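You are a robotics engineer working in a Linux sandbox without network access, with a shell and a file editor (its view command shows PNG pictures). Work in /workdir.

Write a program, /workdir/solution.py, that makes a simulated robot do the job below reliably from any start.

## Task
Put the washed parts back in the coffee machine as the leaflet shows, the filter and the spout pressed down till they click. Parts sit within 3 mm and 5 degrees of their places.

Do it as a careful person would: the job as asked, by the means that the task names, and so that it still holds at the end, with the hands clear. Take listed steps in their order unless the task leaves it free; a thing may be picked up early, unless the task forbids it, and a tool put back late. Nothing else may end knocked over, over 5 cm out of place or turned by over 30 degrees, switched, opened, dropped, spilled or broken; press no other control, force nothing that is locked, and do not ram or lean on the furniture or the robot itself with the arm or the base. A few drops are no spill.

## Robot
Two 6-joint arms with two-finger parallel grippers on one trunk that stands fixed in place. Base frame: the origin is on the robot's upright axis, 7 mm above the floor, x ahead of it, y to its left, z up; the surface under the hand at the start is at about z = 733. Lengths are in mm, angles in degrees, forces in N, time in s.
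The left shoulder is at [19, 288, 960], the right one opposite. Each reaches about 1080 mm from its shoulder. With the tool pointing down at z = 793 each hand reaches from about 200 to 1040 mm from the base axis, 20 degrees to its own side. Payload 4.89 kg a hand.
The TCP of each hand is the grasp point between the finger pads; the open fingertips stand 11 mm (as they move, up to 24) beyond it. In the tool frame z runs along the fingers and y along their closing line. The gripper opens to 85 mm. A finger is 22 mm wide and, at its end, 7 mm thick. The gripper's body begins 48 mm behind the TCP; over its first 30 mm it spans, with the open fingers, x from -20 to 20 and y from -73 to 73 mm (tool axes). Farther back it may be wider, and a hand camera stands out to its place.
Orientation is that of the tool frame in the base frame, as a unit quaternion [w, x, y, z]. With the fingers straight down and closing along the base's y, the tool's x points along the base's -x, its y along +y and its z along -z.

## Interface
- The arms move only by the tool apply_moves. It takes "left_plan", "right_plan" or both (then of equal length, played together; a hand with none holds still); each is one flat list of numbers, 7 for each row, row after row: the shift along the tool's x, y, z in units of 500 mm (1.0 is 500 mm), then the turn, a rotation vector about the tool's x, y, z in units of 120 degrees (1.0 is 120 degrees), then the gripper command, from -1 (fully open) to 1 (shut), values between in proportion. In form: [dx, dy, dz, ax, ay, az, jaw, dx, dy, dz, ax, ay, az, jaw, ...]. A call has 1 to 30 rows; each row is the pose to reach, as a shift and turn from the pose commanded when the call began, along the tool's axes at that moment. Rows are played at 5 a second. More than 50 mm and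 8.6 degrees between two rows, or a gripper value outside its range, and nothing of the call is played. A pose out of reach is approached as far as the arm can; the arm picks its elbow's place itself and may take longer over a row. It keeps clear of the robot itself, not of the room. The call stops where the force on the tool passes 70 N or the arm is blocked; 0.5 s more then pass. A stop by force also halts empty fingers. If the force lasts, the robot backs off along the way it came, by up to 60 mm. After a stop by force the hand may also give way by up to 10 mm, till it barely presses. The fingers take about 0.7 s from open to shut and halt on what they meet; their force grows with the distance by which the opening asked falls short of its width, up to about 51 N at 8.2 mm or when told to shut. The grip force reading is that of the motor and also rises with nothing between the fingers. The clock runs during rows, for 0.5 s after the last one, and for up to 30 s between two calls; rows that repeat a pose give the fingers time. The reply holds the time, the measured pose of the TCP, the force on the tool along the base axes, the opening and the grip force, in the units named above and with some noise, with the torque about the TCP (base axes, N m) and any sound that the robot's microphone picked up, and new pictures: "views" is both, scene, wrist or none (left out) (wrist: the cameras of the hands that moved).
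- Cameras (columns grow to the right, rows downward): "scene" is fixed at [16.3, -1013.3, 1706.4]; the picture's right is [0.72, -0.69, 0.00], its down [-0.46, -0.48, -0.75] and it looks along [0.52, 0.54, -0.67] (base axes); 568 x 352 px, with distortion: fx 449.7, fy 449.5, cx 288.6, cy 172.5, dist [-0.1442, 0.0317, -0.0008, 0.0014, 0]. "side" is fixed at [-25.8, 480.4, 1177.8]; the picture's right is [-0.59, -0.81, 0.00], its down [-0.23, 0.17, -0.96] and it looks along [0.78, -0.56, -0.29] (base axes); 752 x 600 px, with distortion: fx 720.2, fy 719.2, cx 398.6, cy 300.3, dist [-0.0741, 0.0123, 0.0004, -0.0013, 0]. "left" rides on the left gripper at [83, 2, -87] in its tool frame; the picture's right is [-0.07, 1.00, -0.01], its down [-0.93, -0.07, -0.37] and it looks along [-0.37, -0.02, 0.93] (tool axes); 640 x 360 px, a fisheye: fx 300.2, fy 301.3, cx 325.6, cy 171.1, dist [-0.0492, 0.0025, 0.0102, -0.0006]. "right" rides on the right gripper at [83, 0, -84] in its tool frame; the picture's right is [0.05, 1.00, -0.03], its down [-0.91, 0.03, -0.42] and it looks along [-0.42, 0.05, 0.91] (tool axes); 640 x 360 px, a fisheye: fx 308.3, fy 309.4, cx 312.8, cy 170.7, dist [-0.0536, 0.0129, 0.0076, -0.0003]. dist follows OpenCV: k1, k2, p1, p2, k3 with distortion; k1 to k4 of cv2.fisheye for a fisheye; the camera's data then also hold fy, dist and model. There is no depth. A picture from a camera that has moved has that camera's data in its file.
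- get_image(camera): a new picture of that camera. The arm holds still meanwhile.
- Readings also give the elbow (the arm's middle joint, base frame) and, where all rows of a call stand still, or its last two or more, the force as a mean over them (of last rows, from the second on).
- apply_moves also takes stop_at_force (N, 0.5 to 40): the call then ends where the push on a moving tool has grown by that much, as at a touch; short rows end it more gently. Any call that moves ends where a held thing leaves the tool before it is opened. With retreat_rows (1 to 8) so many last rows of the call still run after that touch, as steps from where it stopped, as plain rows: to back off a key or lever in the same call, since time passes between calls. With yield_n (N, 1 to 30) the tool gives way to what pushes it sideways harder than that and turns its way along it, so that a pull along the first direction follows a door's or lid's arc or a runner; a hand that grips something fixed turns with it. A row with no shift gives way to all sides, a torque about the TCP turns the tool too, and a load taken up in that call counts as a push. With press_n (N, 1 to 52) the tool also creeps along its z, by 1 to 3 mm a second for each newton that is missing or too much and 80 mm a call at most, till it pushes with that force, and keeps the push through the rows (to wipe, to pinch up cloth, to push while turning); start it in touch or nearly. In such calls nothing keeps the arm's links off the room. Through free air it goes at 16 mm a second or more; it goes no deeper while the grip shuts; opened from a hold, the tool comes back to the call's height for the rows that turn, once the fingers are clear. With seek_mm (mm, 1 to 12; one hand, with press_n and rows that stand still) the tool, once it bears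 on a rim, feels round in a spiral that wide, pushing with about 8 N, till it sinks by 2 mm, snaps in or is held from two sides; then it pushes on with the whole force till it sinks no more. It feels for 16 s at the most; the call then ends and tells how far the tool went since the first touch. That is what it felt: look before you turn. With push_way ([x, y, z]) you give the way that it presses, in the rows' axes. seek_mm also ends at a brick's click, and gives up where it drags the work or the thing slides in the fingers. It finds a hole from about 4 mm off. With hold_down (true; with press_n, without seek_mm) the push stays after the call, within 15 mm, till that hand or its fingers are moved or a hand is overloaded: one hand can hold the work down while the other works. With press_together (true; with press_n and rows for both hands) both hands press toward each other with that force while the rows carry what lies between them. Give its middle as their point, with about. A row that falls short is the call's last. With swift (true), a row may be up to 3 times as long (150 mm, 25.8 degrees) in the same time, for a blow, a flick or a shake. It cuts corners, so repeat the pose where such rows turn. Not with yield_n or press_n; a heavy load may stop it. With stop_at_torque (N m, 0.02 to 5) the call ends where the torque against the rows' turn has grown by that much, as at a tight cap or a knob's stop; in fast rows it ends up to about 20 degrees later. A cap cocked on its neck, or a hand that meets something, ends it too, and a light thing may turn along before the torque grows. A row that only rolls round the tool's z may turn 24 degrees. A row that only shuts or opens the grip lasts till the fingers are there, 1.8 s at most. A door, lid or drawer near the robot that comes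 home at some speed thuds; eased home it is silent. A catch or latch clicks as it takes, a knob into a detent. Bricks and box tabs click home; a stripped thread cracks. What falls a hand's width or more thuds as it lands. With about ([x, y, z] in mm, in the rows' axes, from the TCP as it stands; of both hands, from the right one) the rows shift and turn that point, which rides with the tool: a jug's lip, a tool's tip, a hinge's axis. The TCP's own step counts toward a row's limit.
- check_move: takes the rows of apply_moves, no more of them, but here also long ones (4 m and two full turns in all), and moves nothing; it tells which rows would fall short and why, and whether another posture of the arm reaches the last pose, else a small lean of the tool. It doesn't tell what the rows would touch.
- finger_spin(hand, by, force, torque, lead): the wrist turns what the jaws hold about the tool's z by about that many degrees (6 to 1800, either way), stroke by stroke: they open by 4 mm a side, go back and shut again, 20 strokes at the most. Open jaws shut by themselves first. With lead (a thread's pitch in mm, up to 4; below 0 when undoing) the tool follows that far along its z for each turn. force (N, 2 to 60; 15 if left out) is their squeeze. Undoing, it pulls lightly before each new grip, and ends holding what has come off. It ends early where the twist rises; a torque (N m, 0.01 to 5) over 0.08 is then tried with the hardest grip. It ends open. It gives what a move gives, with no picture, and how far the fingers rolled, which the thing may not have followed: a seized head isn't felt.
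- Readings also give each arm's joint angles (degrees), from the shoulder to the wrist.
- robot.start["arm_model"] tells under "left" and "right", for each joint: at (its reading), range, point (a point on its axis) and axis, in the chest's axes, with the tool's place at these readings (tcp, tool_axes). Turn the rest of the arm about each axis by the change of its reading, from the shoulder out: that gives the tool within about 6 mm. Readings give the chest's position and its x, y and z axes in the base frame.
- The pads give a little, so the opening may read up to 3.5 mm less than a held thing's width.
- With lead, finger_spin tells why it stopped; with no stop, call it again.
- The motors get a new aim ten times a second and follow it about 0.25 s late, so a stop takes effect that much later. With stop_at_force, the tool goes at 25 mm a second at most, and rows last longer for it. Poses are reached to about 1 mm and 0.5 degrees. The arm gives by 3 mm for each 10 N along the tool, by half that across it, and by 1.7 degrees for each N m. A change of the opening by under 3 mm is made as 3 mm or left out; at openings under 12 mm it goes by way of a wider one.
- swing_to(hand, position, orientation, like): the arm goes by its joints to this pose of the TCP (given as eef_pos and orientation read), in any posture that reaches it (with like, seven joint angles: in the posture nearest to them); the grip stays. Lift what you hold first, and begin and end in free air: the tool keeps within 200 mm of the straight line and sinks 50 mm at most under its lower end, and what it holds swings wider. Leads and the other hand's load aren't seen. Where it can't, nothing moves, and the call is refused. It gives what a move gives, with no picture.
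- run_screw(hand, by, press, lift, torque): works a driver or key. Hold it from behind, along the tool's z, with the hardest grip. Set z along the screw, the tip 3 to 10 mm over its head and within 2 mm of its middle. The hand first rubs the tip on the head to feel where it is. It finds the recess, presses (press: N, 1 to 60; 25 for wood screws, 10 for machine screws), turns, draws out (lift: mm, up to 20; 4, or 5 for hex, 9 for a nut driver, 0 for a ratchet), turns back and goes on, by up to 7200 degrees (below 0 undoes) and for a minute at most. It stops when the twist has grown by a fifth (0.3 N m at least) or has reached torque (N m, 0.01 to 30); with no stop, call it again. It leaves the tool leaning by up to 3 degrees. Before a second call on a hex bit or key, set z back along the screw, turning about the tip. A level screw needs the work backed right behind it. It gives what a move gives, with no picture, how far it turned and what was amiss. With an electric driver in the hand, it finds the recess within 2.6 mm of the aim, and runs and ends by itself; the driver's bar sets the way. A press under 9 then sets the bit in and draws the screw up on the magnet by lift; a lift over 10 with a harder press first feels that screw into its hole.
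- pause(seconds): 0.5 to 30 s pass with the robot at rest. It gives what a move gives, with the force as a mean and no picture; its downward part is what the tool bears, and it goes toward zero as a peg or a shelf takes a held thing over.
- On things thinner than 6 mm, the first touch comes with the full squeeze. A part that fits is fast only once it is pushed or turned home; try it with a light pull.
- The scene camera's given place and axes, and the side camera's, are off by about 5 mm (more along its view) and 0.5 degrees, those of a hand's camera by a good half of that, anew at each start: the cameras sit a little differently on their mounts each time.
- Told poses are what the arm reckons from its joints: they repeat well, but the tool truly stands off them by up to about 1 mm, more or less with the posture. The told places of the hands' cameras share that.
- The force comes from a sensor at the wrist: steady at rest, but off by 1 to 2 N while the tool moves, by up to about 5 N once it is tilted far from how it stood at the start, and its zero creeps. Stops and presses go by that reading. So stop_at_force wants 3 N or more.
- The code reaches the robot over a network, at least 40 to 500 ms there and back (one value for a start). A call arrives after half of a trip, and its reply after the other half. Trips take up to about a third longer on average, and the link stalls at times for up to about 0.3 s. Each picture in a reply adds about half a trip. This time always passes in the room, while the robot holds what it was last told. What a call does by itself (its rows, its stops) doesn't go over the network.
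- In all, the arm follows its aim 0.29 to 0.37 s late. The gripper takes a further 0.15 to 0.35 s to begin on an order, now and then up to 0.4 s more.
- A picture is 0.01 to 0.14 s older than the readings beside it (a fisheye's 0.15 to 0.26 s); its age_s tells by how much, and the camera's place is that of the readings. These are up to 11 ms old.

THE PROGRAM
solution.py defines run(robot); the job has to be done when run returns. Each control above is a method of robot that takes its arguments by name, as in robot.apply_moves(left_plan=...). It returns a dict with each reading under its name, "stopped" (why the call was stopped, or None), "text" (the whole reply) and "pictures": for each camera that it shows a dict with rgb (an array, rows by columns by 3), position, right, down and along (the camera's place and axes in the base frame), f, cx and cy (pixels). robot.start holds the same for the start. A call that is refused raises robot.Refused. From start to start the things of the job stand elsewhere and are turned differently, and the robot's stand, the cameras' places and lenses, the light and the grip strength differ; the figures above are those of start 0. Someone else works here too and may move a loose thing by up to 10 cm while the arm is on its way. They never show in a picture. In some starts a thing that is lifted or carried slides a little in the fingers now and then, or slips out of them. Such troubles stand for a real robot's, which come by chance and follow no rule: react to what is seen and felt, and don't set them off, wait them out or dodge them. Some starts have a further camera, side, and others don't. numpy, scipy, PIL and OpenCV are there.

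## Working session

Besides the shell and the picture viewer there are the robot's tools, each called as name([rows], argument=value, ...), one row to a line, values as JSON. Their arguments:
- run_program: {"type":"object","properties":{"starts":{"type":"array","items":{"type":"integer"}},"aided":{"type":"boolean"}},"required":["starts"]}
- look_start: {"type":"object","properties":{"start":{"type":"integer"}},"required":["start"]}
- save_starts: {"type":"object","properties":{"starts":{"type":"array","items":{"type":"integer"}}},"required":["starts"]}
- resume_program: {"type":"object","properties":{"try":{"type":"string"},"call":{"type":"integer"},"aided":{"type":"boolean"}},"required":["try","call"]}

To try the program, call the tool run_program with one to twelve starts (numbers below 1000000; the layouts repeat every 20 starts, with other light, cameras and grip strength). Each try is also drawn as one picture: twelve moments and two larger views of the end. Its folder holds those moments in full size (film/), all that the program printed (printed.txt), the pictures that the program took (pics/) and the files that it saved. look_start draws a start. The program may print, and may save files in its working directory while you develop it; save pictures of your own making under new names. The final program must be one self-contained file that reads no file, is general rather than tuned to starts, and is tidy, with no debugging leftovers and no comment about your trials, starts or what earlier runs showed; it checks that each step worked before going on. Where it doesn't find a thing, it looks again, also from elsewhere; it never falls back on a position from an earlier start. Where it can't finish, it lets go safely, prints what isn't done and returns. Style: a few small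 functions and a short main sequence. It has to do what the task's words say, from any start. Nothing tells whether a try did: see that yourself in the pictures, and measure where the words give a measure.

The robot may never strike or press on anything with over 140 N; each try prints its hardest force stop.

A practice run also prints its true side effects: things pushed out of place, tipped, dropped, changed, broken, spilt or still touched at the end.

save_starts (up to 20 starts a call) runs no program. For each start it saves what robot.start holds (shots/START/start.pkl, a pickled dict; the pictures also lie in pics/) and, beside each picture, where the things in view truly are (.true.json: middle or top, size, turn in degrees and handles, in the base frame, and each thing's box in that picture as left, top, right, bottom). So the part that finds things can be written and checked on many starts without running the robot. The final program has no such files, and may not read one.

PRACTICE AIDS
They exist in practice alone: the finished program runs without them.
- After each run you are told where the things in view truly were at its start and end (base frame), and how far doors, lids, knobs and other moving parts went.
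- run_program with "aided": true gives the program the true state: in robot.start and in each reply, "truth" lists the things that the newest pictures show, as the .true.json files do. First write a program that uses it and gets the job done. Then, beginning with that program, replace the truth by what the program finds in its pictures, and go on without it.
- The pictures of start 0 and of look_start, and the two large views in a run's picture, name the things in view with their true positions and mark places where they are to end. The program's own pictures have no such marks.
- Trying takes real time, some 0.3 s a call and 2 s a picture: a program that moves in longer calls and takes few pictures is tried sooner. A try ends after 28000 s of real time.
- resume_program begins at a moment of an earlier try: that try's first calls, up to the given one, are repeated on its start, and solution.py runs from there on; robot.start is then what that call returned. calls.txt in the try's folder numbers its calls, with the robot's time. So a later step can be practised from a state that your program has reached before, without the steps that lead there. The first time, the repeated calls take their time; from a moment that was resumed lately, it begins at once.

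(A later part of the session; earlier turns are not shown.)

View /workdir/pics/a.png

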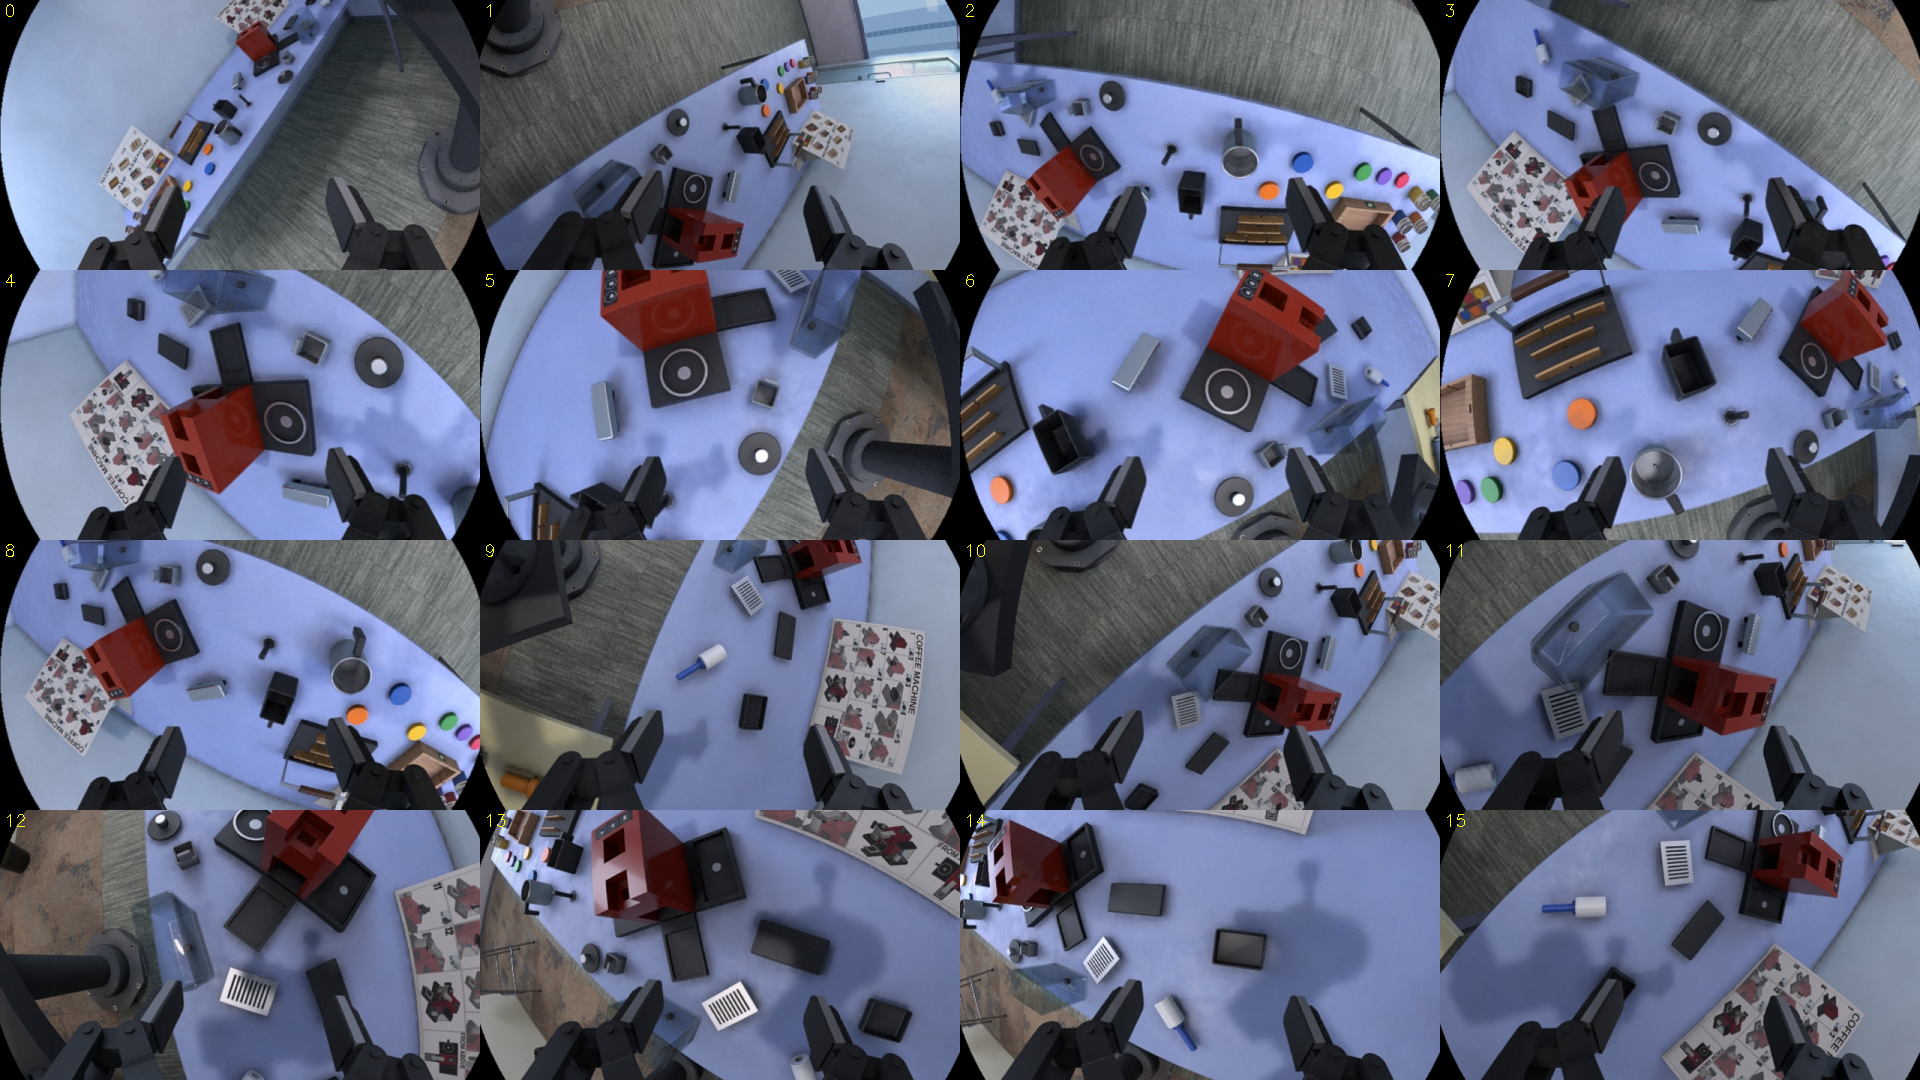

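```bash
cd /workdir/src && sed -i 's/^    park = .*/    park = {h: shift([480, 380 * s, 1100]) @ turn(Y, -20) @ POINTING_DOWN for h, s in SIDE.items()}/' ../dev/e5.py && cat a_geometry.py c_kinematics.py ../dev/e5.py > ../solution.py
```

```text
(no output)
```

run_program(starts=[1,2,3,4,5,7,8,9,10], aided=true)

```text
start 1: the program ran to its end; ended at 76 s after 35 calls; force stops 0; side effects: none; picture: runs/010_start1/film.png
truly, at the start (base frame, mm): capsule bin middle [1039.0, 143.0, 776.0], turned 162.0 degrees; drip tray middle [894.0, -509.0, 753.0], turned -162.0 degrees; cup grid middle [654.0, -225.0, 750.0], turned -5.0 degrees; water tank middle [740.0, -496.0, 805.0], turned -72.0 degrees; tank lid middle [873.0, 323.0, 750.0], turned 47.0 degrees; milk frother jug middle [692.0, 12.0, 782.0], turned -155.0 degrees; frother whisk middle [677.0, -76.0, 775.0], turned -169.0 degrees; frother lid middle [627.0, -439.0, 757.0], turned -50.0 degrees; capsule holder middle [758.0, 74.0, 768.0], turned 106.0 degrees; water filter middle [800.0, -330.0, 759.0], turned -49.0 degrees; coffee spout middle [910.0, 108.0, 763.0], turned 178.0 degrees; orange tin lid middle [821.0, 480.0, 749.0], turned -57.0 degrees; blue tin lid middle [765.0, 548.0, 749.0], turned -107.0 degrees; short divider middle [937.0, 458.0, 766.0], turned -83.0 degrees; yellow tin lid middle [790.0, 642.0, 749.0], turned -44.0 degrees
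truly, at the end (base frame, mm): capsule bin middle [1039.0, 143.0, 776.0], turned 162.0 degrees; drip tray middle [894.0, -509.0, 753.0], turned -162.0 degrees; cup grid middle [654.0, -225.0, 750.0], turned -5.0 degrees; water tank middle [740.0, -496.0, 805.0], turned -72.0 degrees; tank lid middle [873.0, 323.0, 750.0], turned 47.0 degrees; milk frother jug middle [692.0, 12.0, 782.0], turned -155.0 degrees; frother whisk middle [677.0, -76.0, 775.0], turned -169.0 degrees; frother lid middle [627.0, -439.0, 757.0], turned -50.0 degrees; capsule holder middle [758.0, 74.0, 768.0], turned 106.0 degrees; water filter middle [800.0, -330.0, 759.0], turned -49.0 degrees; coffee spout middle [910.0, 108.0, 763.0], turned 178.0 degrees
[ 910 -175  850]

start 2: the program ran to its end; ended at 81 s after 35 calls; force stops 0; side effects: none; picture: runs/010_start2/film.png
truly, at the start (base frame, mm): capsule bin middle [666.0, 10.0, 770.0], turned 179.0 degrees; drip tray middle [678.0, -113.0, 747.0], turned 0.0 degrees; cup grid middle [807.0, -249.0, 743.0], turned 10.0 degrees; water tank middle [841.0, -362.0, 798.0], turned -79.0 degrees; tank lid middle [959.0, -193.0, 743.0], turned 70.0 degrees; milk frother jug middle [787.0, 303.0, 776.0], turned 164.0 degrees; frother whisk middle [704.0, 225.0, 769.0], turned -114.0 degrees; frother lid middle [954.0, 340.0, 751.0], turned 154.0 degrees; capsule holder middle [679.0, 338.0, 762.0], turned 147.0 degrees; water filter middle [694.0, 416.0, 753.0], turned -171.0 degrees; coffee spout middle [958.0, -342.0, 757.0], turned -161.0 degrees; orange tin lid middle [664.0, 540.0, 743.0], turned -70.0 degrees; short divider middle [791.0, 581.0, 760.0], turned -73.0 degrees; short divider middle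 [829.0, 593.0, 760.0], turned -73.0 degrees; caddy handle middle [906.0, 616.0, 795.0], turned -73.0 degrees; blue tin lid middle [653.0, 619.0, 743.0], turned -93.0 degrees
truly, at the end (base frame, mm): capsule bin middle [666.0, 10.0, 770.0], turned 179.0 degrees; drip tray middle [678.0, -113.0, 747.0], turned 0.0 degrees; cup grid middle [807.0, -249.0, 743.0], turned 10.0 degrees; water tank middle [841.0, -362.0, 798.0], turned -79.0 degrees; tank lid middle [959.0, -193.0, 743.0], turned 70.0 degrees; milk frother jug middle [787.0, 303.0, 776.0], turned 164.0 degrees; frother whisk middle [704.0, 225.0, 769.0], turned -114.0 degrees; frother lid middle [954.0, 340.0, 751.0], turned 154.0 degrees; capsule holder middle [679.0, 338.0, 762.0], turned 147.0 degrees; water filter middle [694.0, 416.0, 753.0], turned -171.0 degrees; coffee spout middle [958.0, -342.0, 757.0], turned -161.0 degrees; orange tin lid middle [664.0, 540.0, 743.0], turned -70.0 degrees
[870  10 850]

start 3: the program ran to its end; ended at 74 s after 35 calls; force stops 0; side effects: none; picture: runs/010_start3/film.png
truly, at the start (base frame, mm): capsule bin middle [637.0, -357.0, 784.0], turned 3.0 degrees; drip tray middle [705.0, -443.0, 761.0], turned -20.0 degrees; cup grid middle [690.0, -563.0, 757.0], turned 115.0 degrees; water tank middle [712.0, -667.0, 812.0], turned 139.0 degrees; tank lid middle [843.0, -494.0, 757.0], turned -105.0 degrees; milk frother jug middle [916.0, 73.0, 790.0], turned -143.0 degrees; frother whisk middle [1032.0, -209.0, 783.0], turned 165.0 degrees; frother lid middle [670.0, -87.0, 765.0], turned 71.0 degrees; capsule holder middle [848.0, 187.0, 776.0], turned -126.0 degrees; water filter middle [574.0, -484.0, 767.0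], turned 161.0 degrees; coffee spout middle [844.0, -37.0, 771.0], turned 78.0 degrees; coffee machine middle [820.0, -248.0, 831.0], turned -100.0 degrees
truly, at the end (base frame, mm): capsule bin middle [637.0, -357.0, 784.0], turned 3.0 degrees; drip tray middle [705.0, -443.0, 761.0], turned -20.0 degrees; cup grid middle [690.0, -563.0, 757.0], turned 115.0 degrees; water tank middle [712.0, -667.0, 812.0], turned 139.0 degrees; tank lid middle [843.0, -494.0, 757.0], turned -105.0 degrees; milk frother jug middle [916.0, 73.0, 790.0], turned -143.0 degrees; frother whisk middle [1032.0, -209.0, 783.0], turned 165.0 degrees; frother lid middle [670.0, -87.0, 765.0], turned 71.0 degrees; capsule holder middle [848.0, 187.0, 776.0], turned -126.0 degrees; water filter middle [574.0, -484.0, 767.0], turned 161.0 degrees; coffee spout middle [844.0, -37.0, 771.0], turned 78.0 degrees
[ 880 -245  850]

start 4: the program ran to its end; ended at 74 s after 35 calls; force stops 0; side effects: none; picture: runs/010_start4/film.png
truly, at the start (base frame, mm): capsule bin middle [634.0, 244.0, 773.0], turned -6.0 degrees; drip tray middle [777.0, -328.0, 750.0], turned -95.0 degrees; cup grid middle [718.0, -221.0, 747.0], turned 137.0 degrees; water tank middle [872.0, -196.0, 802.0], turned -70.0 degrees; tank lid middle [906.0, -325.0, 747.0], turned -135.0 degrees; milk frother jug middle [965.0, 288.0, 779.0], turned -35.0 degrees; frother whisk middle [883.0, 433.0, 772.0], turned 139.0 degrees; frother lid middle [664.0, 396.0, 754.0], turned -61.0 degrees; capsule holder middle [789.0, 315.0, 765.0], turned -7.0 degrees; water filter middle [664.0, -86.0, 756.0], turned 80.0 degrees; coffee spout middle [650.0, 90.0, 760.0], turned 2.0 degrees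; orange tin lid middle [694.0, 572.0, 746.0], turned -108.0 degrees; caddy handle middle [938.0, 594.0, 799.0], turned -126.0 degrees
truly, at the end (base frame, mm): capsule bin middle [634.0, 244.0, 773.0], turned -6.0 degrees; drip tray middle [777.0, -328.0, 750.0], turned -95.0 degrees; cup grid middle [718.0, -221.0, 747.0], turned 137.0 degrees; water tank middle [872.0, -196.0, 802.0], turned -70.0 degrees; tank lid middle [906.0, -325.0, 747.0], turned -135.0 degrees; milk frother jug middle [965.0, 288.0, 779.0], turned -35.0 degrees; frother whisk middle [883.0, 433.0, 772.0], turned 139.0 degrees; frother lid middle [664.0, 396.0, 754.0], turned -61.0 degrees; capsule holder middle [789.0, 315.0, 765.0], turned -7.0 degrees; water filter middle [664.0, -86.0, 756.0], turned 80.0 degrees; coffee spout middle [650.0, 90.0, 760.0], turned 2.0 degrees
[890  35 850]

start 5: the program ran to its end; ended at 77 s after 35 calls; force stops 0; side effects: none; picture: runs/010_start5/film.png
truly, at the start (base frame, mm): capsule bin middle [960.0, 328.0, 778.0], turned 20.0 degrees; drip tray middle [725.0, -258.0, 755.0], turned 147.0 degrees; cup grid middle [848.0, 365.0, 751.0], turned -134.0 degrees; water tank middle [888.0, -491.0, 806.0], turned 27.0 degrees; tank lid middle [738.0, -401.0, 751.0], turned 32.0 degrees; milk frother jug middle [702.0, 107.0, 784.0], turned 8.0 degrees; frother whisk middle [870.0, 210.0, 777.0], turned -159.0 degrees; frother lid middle [893.0, -343.0, 759.0], turned -115.0 degrees; capsule holder middle [730.0, 350.0, 770.0], turned -166.0 degrees; water filter middle [970.0, -254.0, 761.0], turned -76.0 degrees; coffee spout middle [712.0, 213.0, 765.0], turned 55.0 degrees; orange tin lid middle [798.0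, 487.0, 751.0], turned -84.0 degrees; coffee machine middle [851.0, -30.0, 825.0], turned -145.0 degrees; blue tin lid middle [724.0, 579.0, 751.0], turned -90.0 degrees
truly, at the end (base frame, mm): capsule bin middle [960.0, 328.0, 778.0], turned 20.0 degrees; drip tray middle [725.0, -258.0, 755.0], turned 147.0 degrees; cup grid middle [848.0, 365.0, 751.0], turned -134.0 degrees; water tank middle [888.0, -491.0, 806.0], turned 27.0 degrees; tank lid middle [738.0, -401.0, 751.0], turned 32.0 degrees; milk frother jug middle [702.0, 107.0, 784.0], turned 8.0 degrees; frother whisk middle [870.0, 210.0, 777.0], turned -159.0 degrees; frother lid middle [893.0, -343.0, 759.0], turned -115.0 degrees; capsule holder middle [730.0, 350.0, 770.0], turned -166.0 degrees; water filter middle [970.0, -254.0, 761.0], turned -76.0 degrees; coffee spout middle [712.0, 213.0, 765.0], turned 55.0 degrees
[850 -60 850]

start 7: the program ran to its end; ended at 76 s after 35 calls; force stops 0; side effects: none; picture: runs/010_start7/film.png
truly, at the start (base frame, mm): capsule bin middle [660.0, 30.0, 767.0], turned -2.0 degrees; drip tray middle [674.0, -114.0, 744.0], turned 10.0 degrees; cup grid middle [878.0, -513.0, 741.0], turned -36.0 degrees; water tank middle [926.0, 205.0, 796.0], turned 148.0 degrees; tank lid middle [740.0, -536.0, 741.0], turned 120.0 degrees; milk frother jug middle [826.0, -347.0, 773.0], turned 37.0 degrees; frother whisk middle [841.0, 303.0, 766.0], turned -105.0 degrees; frother lid middle [803.0, 183.0, 748.0], turned -59.0 degrees; capsule holder middle [728.0, 202.0, 759.0], turned -7.0 degrees; water filter middle [707.0, -277.0, 750.0], turned 35.0 degrees; coffee spout middle [727.0, 301.0, 754.0], turned -75.0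 degrees
truly, at the end (base frame, mm): capsule bin middle [660.0, 30.0, 767.0], turned -2.0 degrees; drip tray middle [674.0, -114.0, 744.0], turned 10.0 degrees; cup grid middle [878.0, -513.0, 741.0], turned -36.0 degrees; water tank middle [926.0, 205.0, 796.0], turned 148.0 degrees; tank lid middle [740.0, -536.0, 741.0], turned 120.0 degrees; milk frother jug middle [826.0, -347.0, 773.0], turned 37.0 degrees; frother whisk middle [841.0, 303.0, 766.0], turned -105.0 degrees; frother lid middle [803.0, 183.0, 748.0], turned -59.0 degrees; capsule holder middle [728.0, 202.0, 759.0], turned -7.0 degrees; water filter middle [707.0, -277.0, 750.0], turned 35.0 degrees; coffee spout middle [727.0, 301.0, 754.0], turned -75.0 degrees
[885 -40 850]

start 8: the program ran to its end; ended at 80 s after 35 calls; force stops 0; side effects: none; picture: runs/010_start8/film.png
truly, at the start (base frame, mm): capsule bin middle [649.0, 63.0, 784.0], turned 7.0 degrees; drip tray middle [690.0, -473.0, 761.0], turned 138.0 degrees; cup grid middle [823.0, -479.0, 757.0], turned 72.0 degrees; water tank middle [823.0, -366.0, 812.0], turned 104.0 degrees; tank lid middle [860.0, -594.0, 757.0], turned -52.0 degrees; milk frother jug middle [896.0, 79.0, 790.0], turned 92.0 degrees; frother whisk middle [762.0, 166.0, 783.0], turned 121.0 degrees; frother lid middle [764.0, 85.0, 765.0], turned 47.0 degrees; capsule holder middle [1024.0, -65.0, 776.0], turned -123.0 degrees; water filter middle [656.0, -355.0, 767.0], turned -35.0 degrees; coffee spout middle [931.0, 182.0, 771.0], turned 102.0 degrees
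truly, at the end (base frame, mm): capsule bin middle [649.0, 63.0, 784.0], turned 7.0 degrees; drip tray middle [690.0, -473.0, 761.0], turned 138.0 degrees; cup grid middle [823.0, -479.0, 757.0], turned 72.0 degrees; water tank middle [823.0, -366.0, 812.0], turned 104.0 degrees; tank lid middle [860.0, -594.0, 757.0], turned -52.0 degrees; milk frother jug middle [896.0, 79.0, 790.0], turned 92.0 degrees; frother whisk middle [762.0, 166.0, 783.0], turned 121.0 degrees; frother lid middle [764.0, 85.0, 765.0], turned 47.0 degrees; capsule holder middle [1024.0, -65.0, 776.0], turned -123.0 degrees; water filter middle [656.0, -355.0, 767.0], turned -35.0 degrees; coffee spout middle [931.0, 182.0, 771.0], turned 102.0 degrees; blue tin lid middle [731.0, 480.0, 757.0], turned -98.0 degrees
[ 855 -145  850]

start 9: the program ran to its end; ended at 77 s after 35 calls; force stops 0; side effects: none; picture: runs/010_start9/film.png
truly, at the start (base frame, mm): capsule bin middle [1012.0, 245.0, 775.0], turned 168.0 degrees; drip tray middle [700.0, -509.0, 752.0], turned -76.0 degrees; cup grid middle [689.0, -364.0, 749.0], turned 84.0 degrees; water tank middle [865.0, -348.0, 804.0], turned -105.0 degrees; tank lid middle [867.0, -526.0, 749.0], turned -70.0 degrees; milk frother jug middle [694.0, 91.0, 781.0], turned -160.0 degrees; frother whisk middle [629.0, -80.0, 774.0], turned 174.0 degrees; frother lid middle [857.0, 225.0, 756.0], turned 1.0 degrees; capsule holder middle [769.0, 232.0, 767.0], turned 75.0 degrees; water filter middle [864.0, -435.0, 758.0], turned -9.0 degrees; coffee spout middle [684.0, -8.0, 762.0], turned -125.0 degrees; coffee machine middle [829.0, -124.0, 822.0], turned -92.0 degrees
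truly, at the end (base frame, mm): capsule bin middle [1012.0, 245.0, 775.0], turned 168.0 degrees; drip tray middle [700.0, -509.0, 752.0], turned -76.0 degrees; cup grid middle [689.0, -364.0, 749.0], turned 84.0 degrees; water tank middle [865.0, -348.0, 804.0], turned -105.0 degrees; tank lid middle [867.0, -526.0, 749.0], turned -70.0 degrees; milk frother jug middle [694.0, 91.0, 781.0], turned -160.0 degrees; frother whisk middle [629.0, -80.0, 774.0], turned 174.0 degrees; frother lid middle [857.0, 225.0, 756.0], turned 1.0 degrees; capsule holder middle [769.0, 232.0, 767.0], turned 75.0 degrees; water filter middle [864.0, -435.0, 758.0], turned -9.0 degrees; coffee spout middle [684.0, -8.0, 762.0], turned -125.0 degrees; orange tin lid middle [711.0, 438.0, 748.0], turned -143.0 degrees
[ 865 -115  850]

start 10: the program ran to its end; ended at 70 s after 35 calls; force stops 0; side effects: none; picture: runs/010_start10/film.png
truly, at the start (base frame, mm): capsule bin middle [953.0, 271.0, 784.0], turned -109.0 degrees; drip tray middle [843.0, 330.0, 761.0], turned 85.0 degrees; cup grid middle [930.0, -323.0, 757.0], turned 94.0 degrees; water tank middle [741.0, -514.0, 812.0], turned 18.0 degrees; tank lid middle [802.0, -345.0, 757.0], turned 174.0 degrees; milk frother jug middle [871.0, 161.0, 790.0], turned 131.0 degrees; frother whisk middle [704.0, 315.0, 783.0], turned 47.0 degrees; frother lid middle [759.0, -201.0, 765.0], turned 120.0 degrees; capsule holder middle [642.0, 219.0, 776.0], turned 17.0 degrees; water filter middle [640.0, -227.0, 767.0], turned 59.0 degrees; coffee spout middle [679.0, 79.0, 771.0], turned 52.0 degrees; orange tin lid middle [691.0, 454.0, 757.0], turned -93.0 degrees
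truly, at the end (base frame, mm): capsule bin middle [953.0, 271.0, 784.0], turned -109.0 degrees; drip tray middle [843.0, 330.0, 761.0], turned 85.0 degrees; cup grid middle [930.0, -323.0, 757.0], turned 94.0 degrees; water tank middle [741.0, -514.0, 812.0], turned 18.0 degrees; tank lid middle [802.0, -345.0, 757.0], turned 174.0 degrees; milk frother jug middle [871.0, 161.0, 790.0], turned 131.0 degrees; frother whisk middle [704.0, 315.0, 783.0], turned 47.0 degrees; frother lid middle [759.0, -201.0, 765.0], turned 120.0 degrees; capsule holder middle [642.0, 219.0, 776.0], turned 17.0 degrees; water filter middle [640.0, -227.0, 767.0], turned 59.0 degrees; coffee spout middle [679.0, 79.0, 771.0], turned 52.0 degrees; orange tin lid middle [691.0, 454.0, 757.0], turned -93.0 degrees; blue tin lid middle [677.0, 535.0, 757.0], turned -90.0 degrees
[920 -35 850]
```

run_program(starts=[11,12,13,14,15,16,17,18,19], aided=true)

```text
start 11: the program ran to its end; ended at 70 s after 35 calls; force stops 0; side effects: none; picture: runs/011_start11/film.png
truly, at the start (base frame, mm): capsule bin middle [644.0, 171.0, 781.0], turned 67.0 degrees; drip tray middle [693.0, -396.0, 758.0], turned 169.0 degrees; cup grid middle [802.0, -436.0, 755.0], turned -130.0 degrees; water tank middle [875.0, 314.0, 810.0], turned -79.0 degrees; tank lid middle [709.0, -279.0, 755.0], turned -91.0 degrees; milk frother jug middle [889.0, -251.0, 787.0], turned -80.0 degrees; frother whisk middle [815.0, 219.0, 780.0], turned -152.0 degrees; frother lid middle [684.0, 282.0, 762.0], turned -61.0 degrees; capsule holder middle [1055.0, 102.0, 773.0], turned -4.0 degrees; water filter middle [603.0, -120.0, 764.0], turned -150.0 degrees; coffee spout middle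 [626.0, 5.0, 768.0], turned 167.0 degrees; orange tin lid middle [680.0, 482.0, 754.0], turned -63.0 degrees
truly, at the end (base frame, mm): capsule bin middle [644.0, 171.0, 781.0], turned 67.0 degrees; drip tray middle [693.0, -396.0, 758.0], turned 169.0 degrees; cup grid middle [802.0, -436.0, 755.0], turned -130.0 degrees; water tank middle [875.0, 314.0, 810.0], turned -79.0 degrees; tank lid middle [709.0, -279.0, 755.0], turned -91.0 degrees; milk frother jug middle [889.0, -251.0, 787.0], turned -80.0 degrees; frother whisk middle [815.0, 219.0, 780.0], turned -152.0 degrees; frother lid middle [684.0, 282.0, 762.0], turned -61.0 degrees; capsule holder middle [1055.0, 102.0, 773.0], turned -4.0 degrees; water filter middle [603.0, -120.0, 764.0], turned -150.0 degrees; coffee spout middle [626.0, 5.0, 768.0], turned 167.0 degrees; orange tin lid middle [680.0, 482.0, 754.0], turned -63.0 degrees; blue tin lid middle [641.0, 556.0, 754.0], turned -120.0 degrees
[845  -5 850]

start 12: the program ran to its end; ended at 89 s after 35 calls; force stops 0; side effects: none; picture: runs/011_start12/film.png
truly, at the start (base frame, mm): capsule bin middle [751.0, 82.0, 779.0], turned -94.0 degrees; drip tray middle [648.0, -425.0, 756.0], turned 136.0 degrees; cup grid middle [712.0, -284.0, 753.0], turned 111.0 degrees; water tank middle [926.0, 108.0, 808.0], turned 96.0 degrees; tank lid middle [880.0, -350.0, 753.0], turned -54.0 degrees; milk frother jug middle [842.0, -610.0, 785.0], turned -131.0 degrees; frother whisk middle [914.0, 286.0, 778.0], turned 10.0 degrees; frother lid middle [780.0, 236.0, 760.0], turned -147.0 degrees; capsule holder middle [722.0, 312.0, 771.0], turned -179.0 degrees; water filter middle [782.0, -363.0, 762.0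], turned 104.0 degrees; coffee spout middle [689.0, -96.0, 766.0], turned -10.0 degrees
truly, at the end (base frame, mm): capsule bin middle [751.0, 82.0, 779.0], turned -94.0 degrees; drip tray middle [648.0, -425.0, 756.0], turned 136.0 degrees; cup grid middle [712.0, -284.0, 753.0], turned 111.0 degrees; water tank middle [926.0, 108.0, 808.0], turned 96.0 degrees; tank lid middle [880.0, -350.0, 753.0], turned -54.0 degrees; milk frother jug middle [842.0, -610.0, 785.0], turned -131.0 degrees; frother whisk middle [914.0, 286.0, 778.0], turned 10.0 degrees; frother lid middle [780.0, 236.0, 760.0], turned -147.0 degrees; capsule holder middle [722.0, 312.0, 771.0], turned -179.0 degrees; water filter middle [782.0, -363.0, 762.0], turned 104.0 degrees; coffee spout middle [689.0, -96.0, 766.0], turned -10.0 degrees
[ 900 -100  850]

start 13: the program ran to its end; ended at 83 s after 35 calls; force stops 0; side effects: none; picture: runs/011_start13/film.png
truly, at the start (base frame, mm): capsule bin middle [714.0, 210.0, 765.0], turned 85.0 degrees; drip tray middle [879.0, -536.0, 742.0], turned -60.0 degrees; cup grid middle [874.0, -364.0, 739.0], turned 55.0 degrees; water tank middle [932.0, -265.0, 794.0], turned -68.0 degrees; tank lid middle [744.0, -298.0, 739.0], turned -49.0 degrees; milk frother jug middle [956.0, 367.0, 771.0], turned -129.0 degrees; frother whisk middle [738.0, 355.0, 764.0], turned -47.0 degrees; frother lid middle [823.0, 336.0, 746.0], turned 88.0 degrees; capsule holder middle [839.0, 240.0, 757.0], turned -41.0 degrees; water filter middle [761.0, -424.0, 748.0], turned -173.0 degrees; coffee spout middle [710.0, 80.0, 752.0], turned -81.0 degrees; orange tin lid middle [751.0, 517.0, 738.0], turned -112.0 degrees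; blue tin lid middle [790.0, 593.0, 738.0], turned -72.0 degrees
truly, at the end (base frame, mm): capsule bin middle [714.0, 210.0, 765.0], turned 85.0 degrees; drip tray middle [879.0, -536.0, 742.0], turned -60.0 degrees; cup grid middle [874.0, -364.0, 739.0], turned 55.0 degrees; water tank middle [932.0, -265.0, 794.0], turned -68.0 degrees; tank lid middle [744.0, -298.0, 739.0], turned -49.0 degrees; milk frother jug middle [956.0, 367.0, 771.0], turned -129.0 degrees; frother whisk middle [738.0, 355.0, 764.0], turned -47.0 degrees; frother lid middle [823.0, 336.0, 746.0], turned 88.0 degrees; capsule holder middle [839.0, 240.0, 757.0], turned -41.0 degrees; water filter middle [761.0, -424.0, 748.0], turned -173.0 degrees; coffee spout middle [710.0, 80.0, 752.0], turned -81.0 degrees
[900 -40 850]

start 14: the program ran to its end; ended at 83 s after 35 calls; force stops 0; side effects: none; picture: runs/011_start14/film.png
truly, at the start (base frame, mm): capsule bin middle [903.0, 331.0, 766.0], turned -129.0 degrees; drip tray middle [783.0, 235.0, 743.0], turned 96.0 degrees; cup grid middle [788.0, -535.0, 740.0], turned 166.0 degrees; water tank middle [958.0, -339.0, 795.0], turned 155.0 degrees; tank lid middle [711.0, -305.0, 740.0], turned -41.0 degrees; milk frother jug middle [1066.0, 117.0, 772.0], turned 42.0 degrees; frother whisk middle [696.0, -29.0, 765.0], turned -156.0 degrees; frother lid middle [684.0, -166.0, 747.0], turned 179.0 degrees; capsule holder middle [727.0, 38.0, 758.0], turned -3.0 degrees; water filter middle [814.0, -345.0, 749.0], turned -154.0 degrees; coffee spout middle [812.0, 137.0, 753.0], turned 166.0 degrees
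truly, at the end (base frame, mm): capsule bin middle [903.0, 331.0, 766.0], turned -129.0 degrees; drip tray middle [783.0, 235.0, 743.0], turned 96.0 degrees; cup grid middle [788.0, -535.0, 740.0], turned 166.0 degrees; water tank middle [958.0, -339.0, 795.0], turned 155.0 degrees; tank lid middle [711.0, -305.0, 740.0], turned -41.0 degrees; milk frother jug middle [1066.0, 117.0, 772.0], turned 42.0 degrees; frother whisk middle [696.0, -29.0, 765.0], turned -156.0 degrees; frother lid middle [684.0, -166.0, 747.0], turned 179.0 degrees; capsule holder middle [727.0, 38.0, 758.0], turned -3.0 degrees; water filter middle [814.0, -345.0, 749.0], turned -154.0 degrees; coffee spout middle [812.0, 137.0, 753.0], turned 166.0 degrees
[ 940 -155  850]

start 15: the program ran to its end; ended at 77 s after 35 calls; force stops 0; side effects: none; picture: runs/011_start15/film.png
truly, at the start (base frame, mm): capsule bin middle [880.0, 111.0, 766.0], turned 170.0 degrees; drip tray middle [636.0, -590.0, 743.0], turned 95.0 degrees; cup grid middle [642.0, -231.0, 739.0], turned -18.0 degrees; water tank middle [882.0, -394.0, 794.0], turned -67.0 degrees; tank lid middle [731.0, -388.0, 739.0], turned 100.0 degrees; milk frother jug middle [644.0, -71.0, 772.0], turned 87.0 degrees; frother whisk middle [734.0, 239.0, 765.0], turned 48.0 degrees; frother lid middle [712.0, 88.0, 747.0], turned 175.0 degrees; capsule holder middle [637.0, 99.0, 758.0], turned 78.0 degrees; water filter middle [575.0, -414.0, 749.0], turned -149.0 degrees; coffee spout middle [894.0, 256.0, 753.0], turned -84.0 degrees; coffee machine middle [833.0, -176.0, 813.0], turned -51.0 degrees
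truly, at the end (base frame, mm): capsule bin middle [880.0, 111.0, 766.0], turned 170.0 degrees; drip tray middle [636.0, -590.0, 743.0], turned 95.0 degrees; cup grid middle [642.0, -231.0, 739.0], turned -18.0 degrees; water tank middle [882.0, -394.0, 794.0], turned -67.0 degrees; tank lid middle [731.0, -388.0, 739.0], turned 100.0 degrees; milk frother jug middle [644.0, -71.0, 772.0], turned 87.0 degrees; frother whisk middle [734.0, 239.0, 765.0], turned 48.0 degrees; frother lid middle [712.0, 88.0, 747.0], turned 175.0 degrees; capsule holder middle [637.0, 99.0, 758.0], turned 78.0 degrees; water filter middle [575.0, -414.0, 749.0], turned -149.0 degrees; coffee spout middle [894.0, 256.0, 753.0], turned -84.0 degrees
[ 880 -180  850]

start 16: the program ran to its end; ended at 85 s after 35 calls; force stops 0; side effects: none; picture: runs/011_start16/film.png
truly, at the start (base frame, mm): capsule bin middle [745.0, 191.0, 781.0], turned -101.0 degrees; drip tray middle [730.0, -271.0, 758.0], turned 76.0 degrees; cup grid middle [890.0, 237.0, 754.0], turned 58.0 degrees; water tank middle [1018.0, 270.0, 809.0], turned -45.0 degrees; tank lid middle [825.0, -552.0, 754.0], turned 99.0 degrees; milk frother jug middle [857.0, -355.0, 787.0], turned -93.0 degrees; frother whisk middle [873.0, 152.0, 780.0], turned -69.0 degrees; frother lid middle [969.0, -408.0, 762.0], turned 148.0 degrees; capsule holder middle [760.0, 299.0, 773.0], turned -110.0 degrees; water filter middle [670.0, -402.0, 764.0], turned -115.0 degrees; coffee spout middle [701.0, 35.0, 768.0], turned -176.0 degrees; orange tin lid middle [801.0, 452.0, 754.0], turned -115.0 degrees
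truly, at the end (base frame, mm): capsule bin middle [745.0, 191.0, 781.0], turned -101.0 degrees; drip tray middle [730.0, -271.0, 758.0], turned 76.0 degrees; cup grid middle [890.0, 237.0, 754.0], turned 58.0 degrees; water tank middle [1018.0, 270.0, 809.0], turned -45.0 degrees; tank lid middle [825.0, -552.0, 754.0], turned 99.0 degrees; milk frother jug middle [857.0, -355.0, 787.0], turned -93.0 degrees; frother whisk middle [873.0, 152.0, 780.0], turned -69.0 degrees; frother lid middle [969.0, -408.0, 762.0], turned 148.0 degrees; capsule holder middle [760.0, 299.0, 773.0], turned -110.0 degrees; water filter middle [670.0, -402.0, 764.0], turned -115.0 degrees; coffee spout middle [701.0, 35.0, 768.0], turned -176.0 degrees
[905 -65 850]

start 17: the program ran to its end; ended at 73 s after 35 calls; force stops 0; side effects: none; picture: runs/011_start17/film.png
truly, at the start (base frame, mm): capsule bin middle [652.0, -28.0, 768.0], turned -67.0 degrees; drip tray middle [788.0, -342.0, 745.0], turned -157.0 degrees; cup grid middle [653.0, -300.0, 741.0], turned -35.0 degrees; water tank middle [940.0, -312.0, 796.0], turned 85.0 degrees; tank lid middle [899.0, -443.0, 741.0], turned 81.0 degrees; milk frother jug middle [1051.0, 128.0, 774.0], turned 169.0 degrees; frother whisk middle [769.0, 294.0, 767.0], turned -127.0 degrees; frother lid middle [868.0, 398.0, 749.0], turned 175.0 degrees; capsule holder middle [722.0, 328.0, 760.0], turned -112.0 degrees; water filter middle [813.0, -255.0, 751.0], turned -175.0 degrees; coffee spout middle [769.0, 173.0, 755.0], turned -36.0 degrees
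truly, at the end (base frame, mm): capsule bin middle [652.0, -28.0, 768.0], turned -67.0 degrees; drip tray middle [788.0, -342.0, 745.0], turned -157.0 degrees; cup grid middle [653.0, -300.0, 741.0], turned -35.0 degrees; water tank middle [940.0, -312.0, 796.0], turned 85.0 degrees; tank lid middle [899.0, -443.0, 741.0], turned 81.0 degrees; milk frother jug middle [1051.0, 128.0, 774.0], turned 169.0 degrees; frother whisk middle [769.0, 294.0, 767.0], turned -127.0 degrees; frother lid middle [868.0, 398.0, 749.0], turned 175.0 degrees; capsule holder middle [722.0, 328.0, 760.0], turned -112.0 degrees; water filter middle [813.0, -255.0, 751.0], turned -175.0 degrees; coffee spout middle [769.0, 173.0, 755.0], turned -36.0 degrees
[890 -40 850]

start 18: the program ran to its end; ended at 84 s after 35 calls; force stops 0; side effects: none; picture: runs/011_start18/film.png
truly, at the start (base frame, mm): capsule bin middle [688.0, -20.0, 768.0], turned -68.0 degrees; drip tray middle [715.0, -351.0, 745.0], turned -5.0 degrees; cup grid middle [655.0, -143.0, 742.0], turned 14.0 degrees; water tank middle [888.0, -374.0, 797.0], turned -119.0 degrees; tank lid middle [668.0, -480.0, 742.0], turned 102.0 degrees; milk frother jug middle [708.0, 282.0, 774.0], turned -87.0 degrees; frother whisk middle [866.0, 214.0, 767.0], turned 73.0 degrees; frother lid middle [905.0, 70.0, 749.0], turned -111.0 degrees; capsule holder middle [993.0, 109.0, 760.0], turned 169.0 degrees; water filter middle [915.0, -516.0, 751.0], turned -100.0 degrees; coffee spout middle [699.0, 140.0, 755.0], turned 62.0 degrees
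truly, at the end (base frame, mm): capsule bin middle [688.0, -20.0, 768.0], turned -68.0 degrees; drip tray middle [715.0, -351.0, 745.0], turned -5.0 degrees; cup grid middle [655.0, -143.0, 742.0], turned 14.0 degrees; water tank middle [888.0, -374.0, 797.0], turned -119.0 degrees; tank lid middle [668.0, -480.0, 742.0], turned 102.0 degrees; milk frother jug middle [708.0, 282.0, 774.0], turned -87.0 degrees; frother whisk middle [866.0, 214.0, 767.0], turned 73.0 degrees; frother lid middle [905.0, 70.0, 749.0], turned -111.0 degrees; capsule holder middle [993.0, 109.0, 760.0], turned 169.0 degrees; water filter middle [915.0, -516.0, 751.0], turned -100.0 degrees; coffee spout middle [699.0, 140.0, 755.0], turned 62.0 degrees
[ 900 -200  850]

start 19: the program ran to its end; ended at 85 s after 35 calls; force stops 0; side effects: none; picture: runs/011_start19/film.png
truly, at the start (base frame, mm): capsule bin middle [702.0, 76.0, 783.0], turned -78.0 degrees; drip tray middle [717.0, -245.0, 760.0], turned -86.0 degrees; cup grid middle [866.0, 251.0, 756.0], turned -146.0 degrees; water tank middle [1024.0, 222.0, 811.0], turned -126.0 degrees; tank lid middle [906.0, -376.0, 756.0], turned 103.0 degrees; milk frother jug middle [849.0, -498.0, 789.0], turned 33.0 degrees; frother whisk middle [636.0, -69.0, 782.0], turned -44.0 degrees; frother lid middle [665.0, -163.0, 764.0], turned -74.0 degrees; capsule holder middle [794.0, 359.0, 775.0], turned -54.0 degrees; water filter middle [691.0, 197.0, 766.0], turned -116.0 degrees; coffee spout middle [732.0, -433.0, 770.0], turned 27.0 degrees; orange tin lid middle [733.0, 461.0, 756.0], turned -36.0 degrees; blue tin lid middle [681.0, 541.0, 756.0], turned -92.0 degrees
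truly, at the end (base frame, mm): capsule bin middle [702.0, 76.0, 783.0], turned -78.0 degrees; drip tray middle [717.0, -245.0, 760.0], turned -86.0 degrees; cup grid middle [866.0, 251.0, 756.0], turned -146.0 degrees; water tank middle [1024.0, 222.0, 811.0], turned -126.0 degrees; tank lid middle [906.0, -376.0, 756.0], turned 103.0 degrees; milk frother jug middle [849.0, -498.0, 789.0], turned 33.0 degrees; frother whisk middle [636.0, -69.0, 782.0], turned -44.0 degrees; frother lid middle [665.0, -163.0, 764.0], turned -74.0 degrees; capsule holder middle [794.0, 359.0, 775.0], turned -54.0 degrees; water filter middle [691.0, 197.0, 766.0], turned -116.0 degrees; coffee spout middle [732.0, -433.0, 770.0], turned 27.0 degrees; blue tin lid middle [681.0, 541.0, 756.0], turned -92.0 degrees; orange tin lid middle [733.0, 461.0, 756.0], turned -36.0 degrees
[880 -45 850]
```

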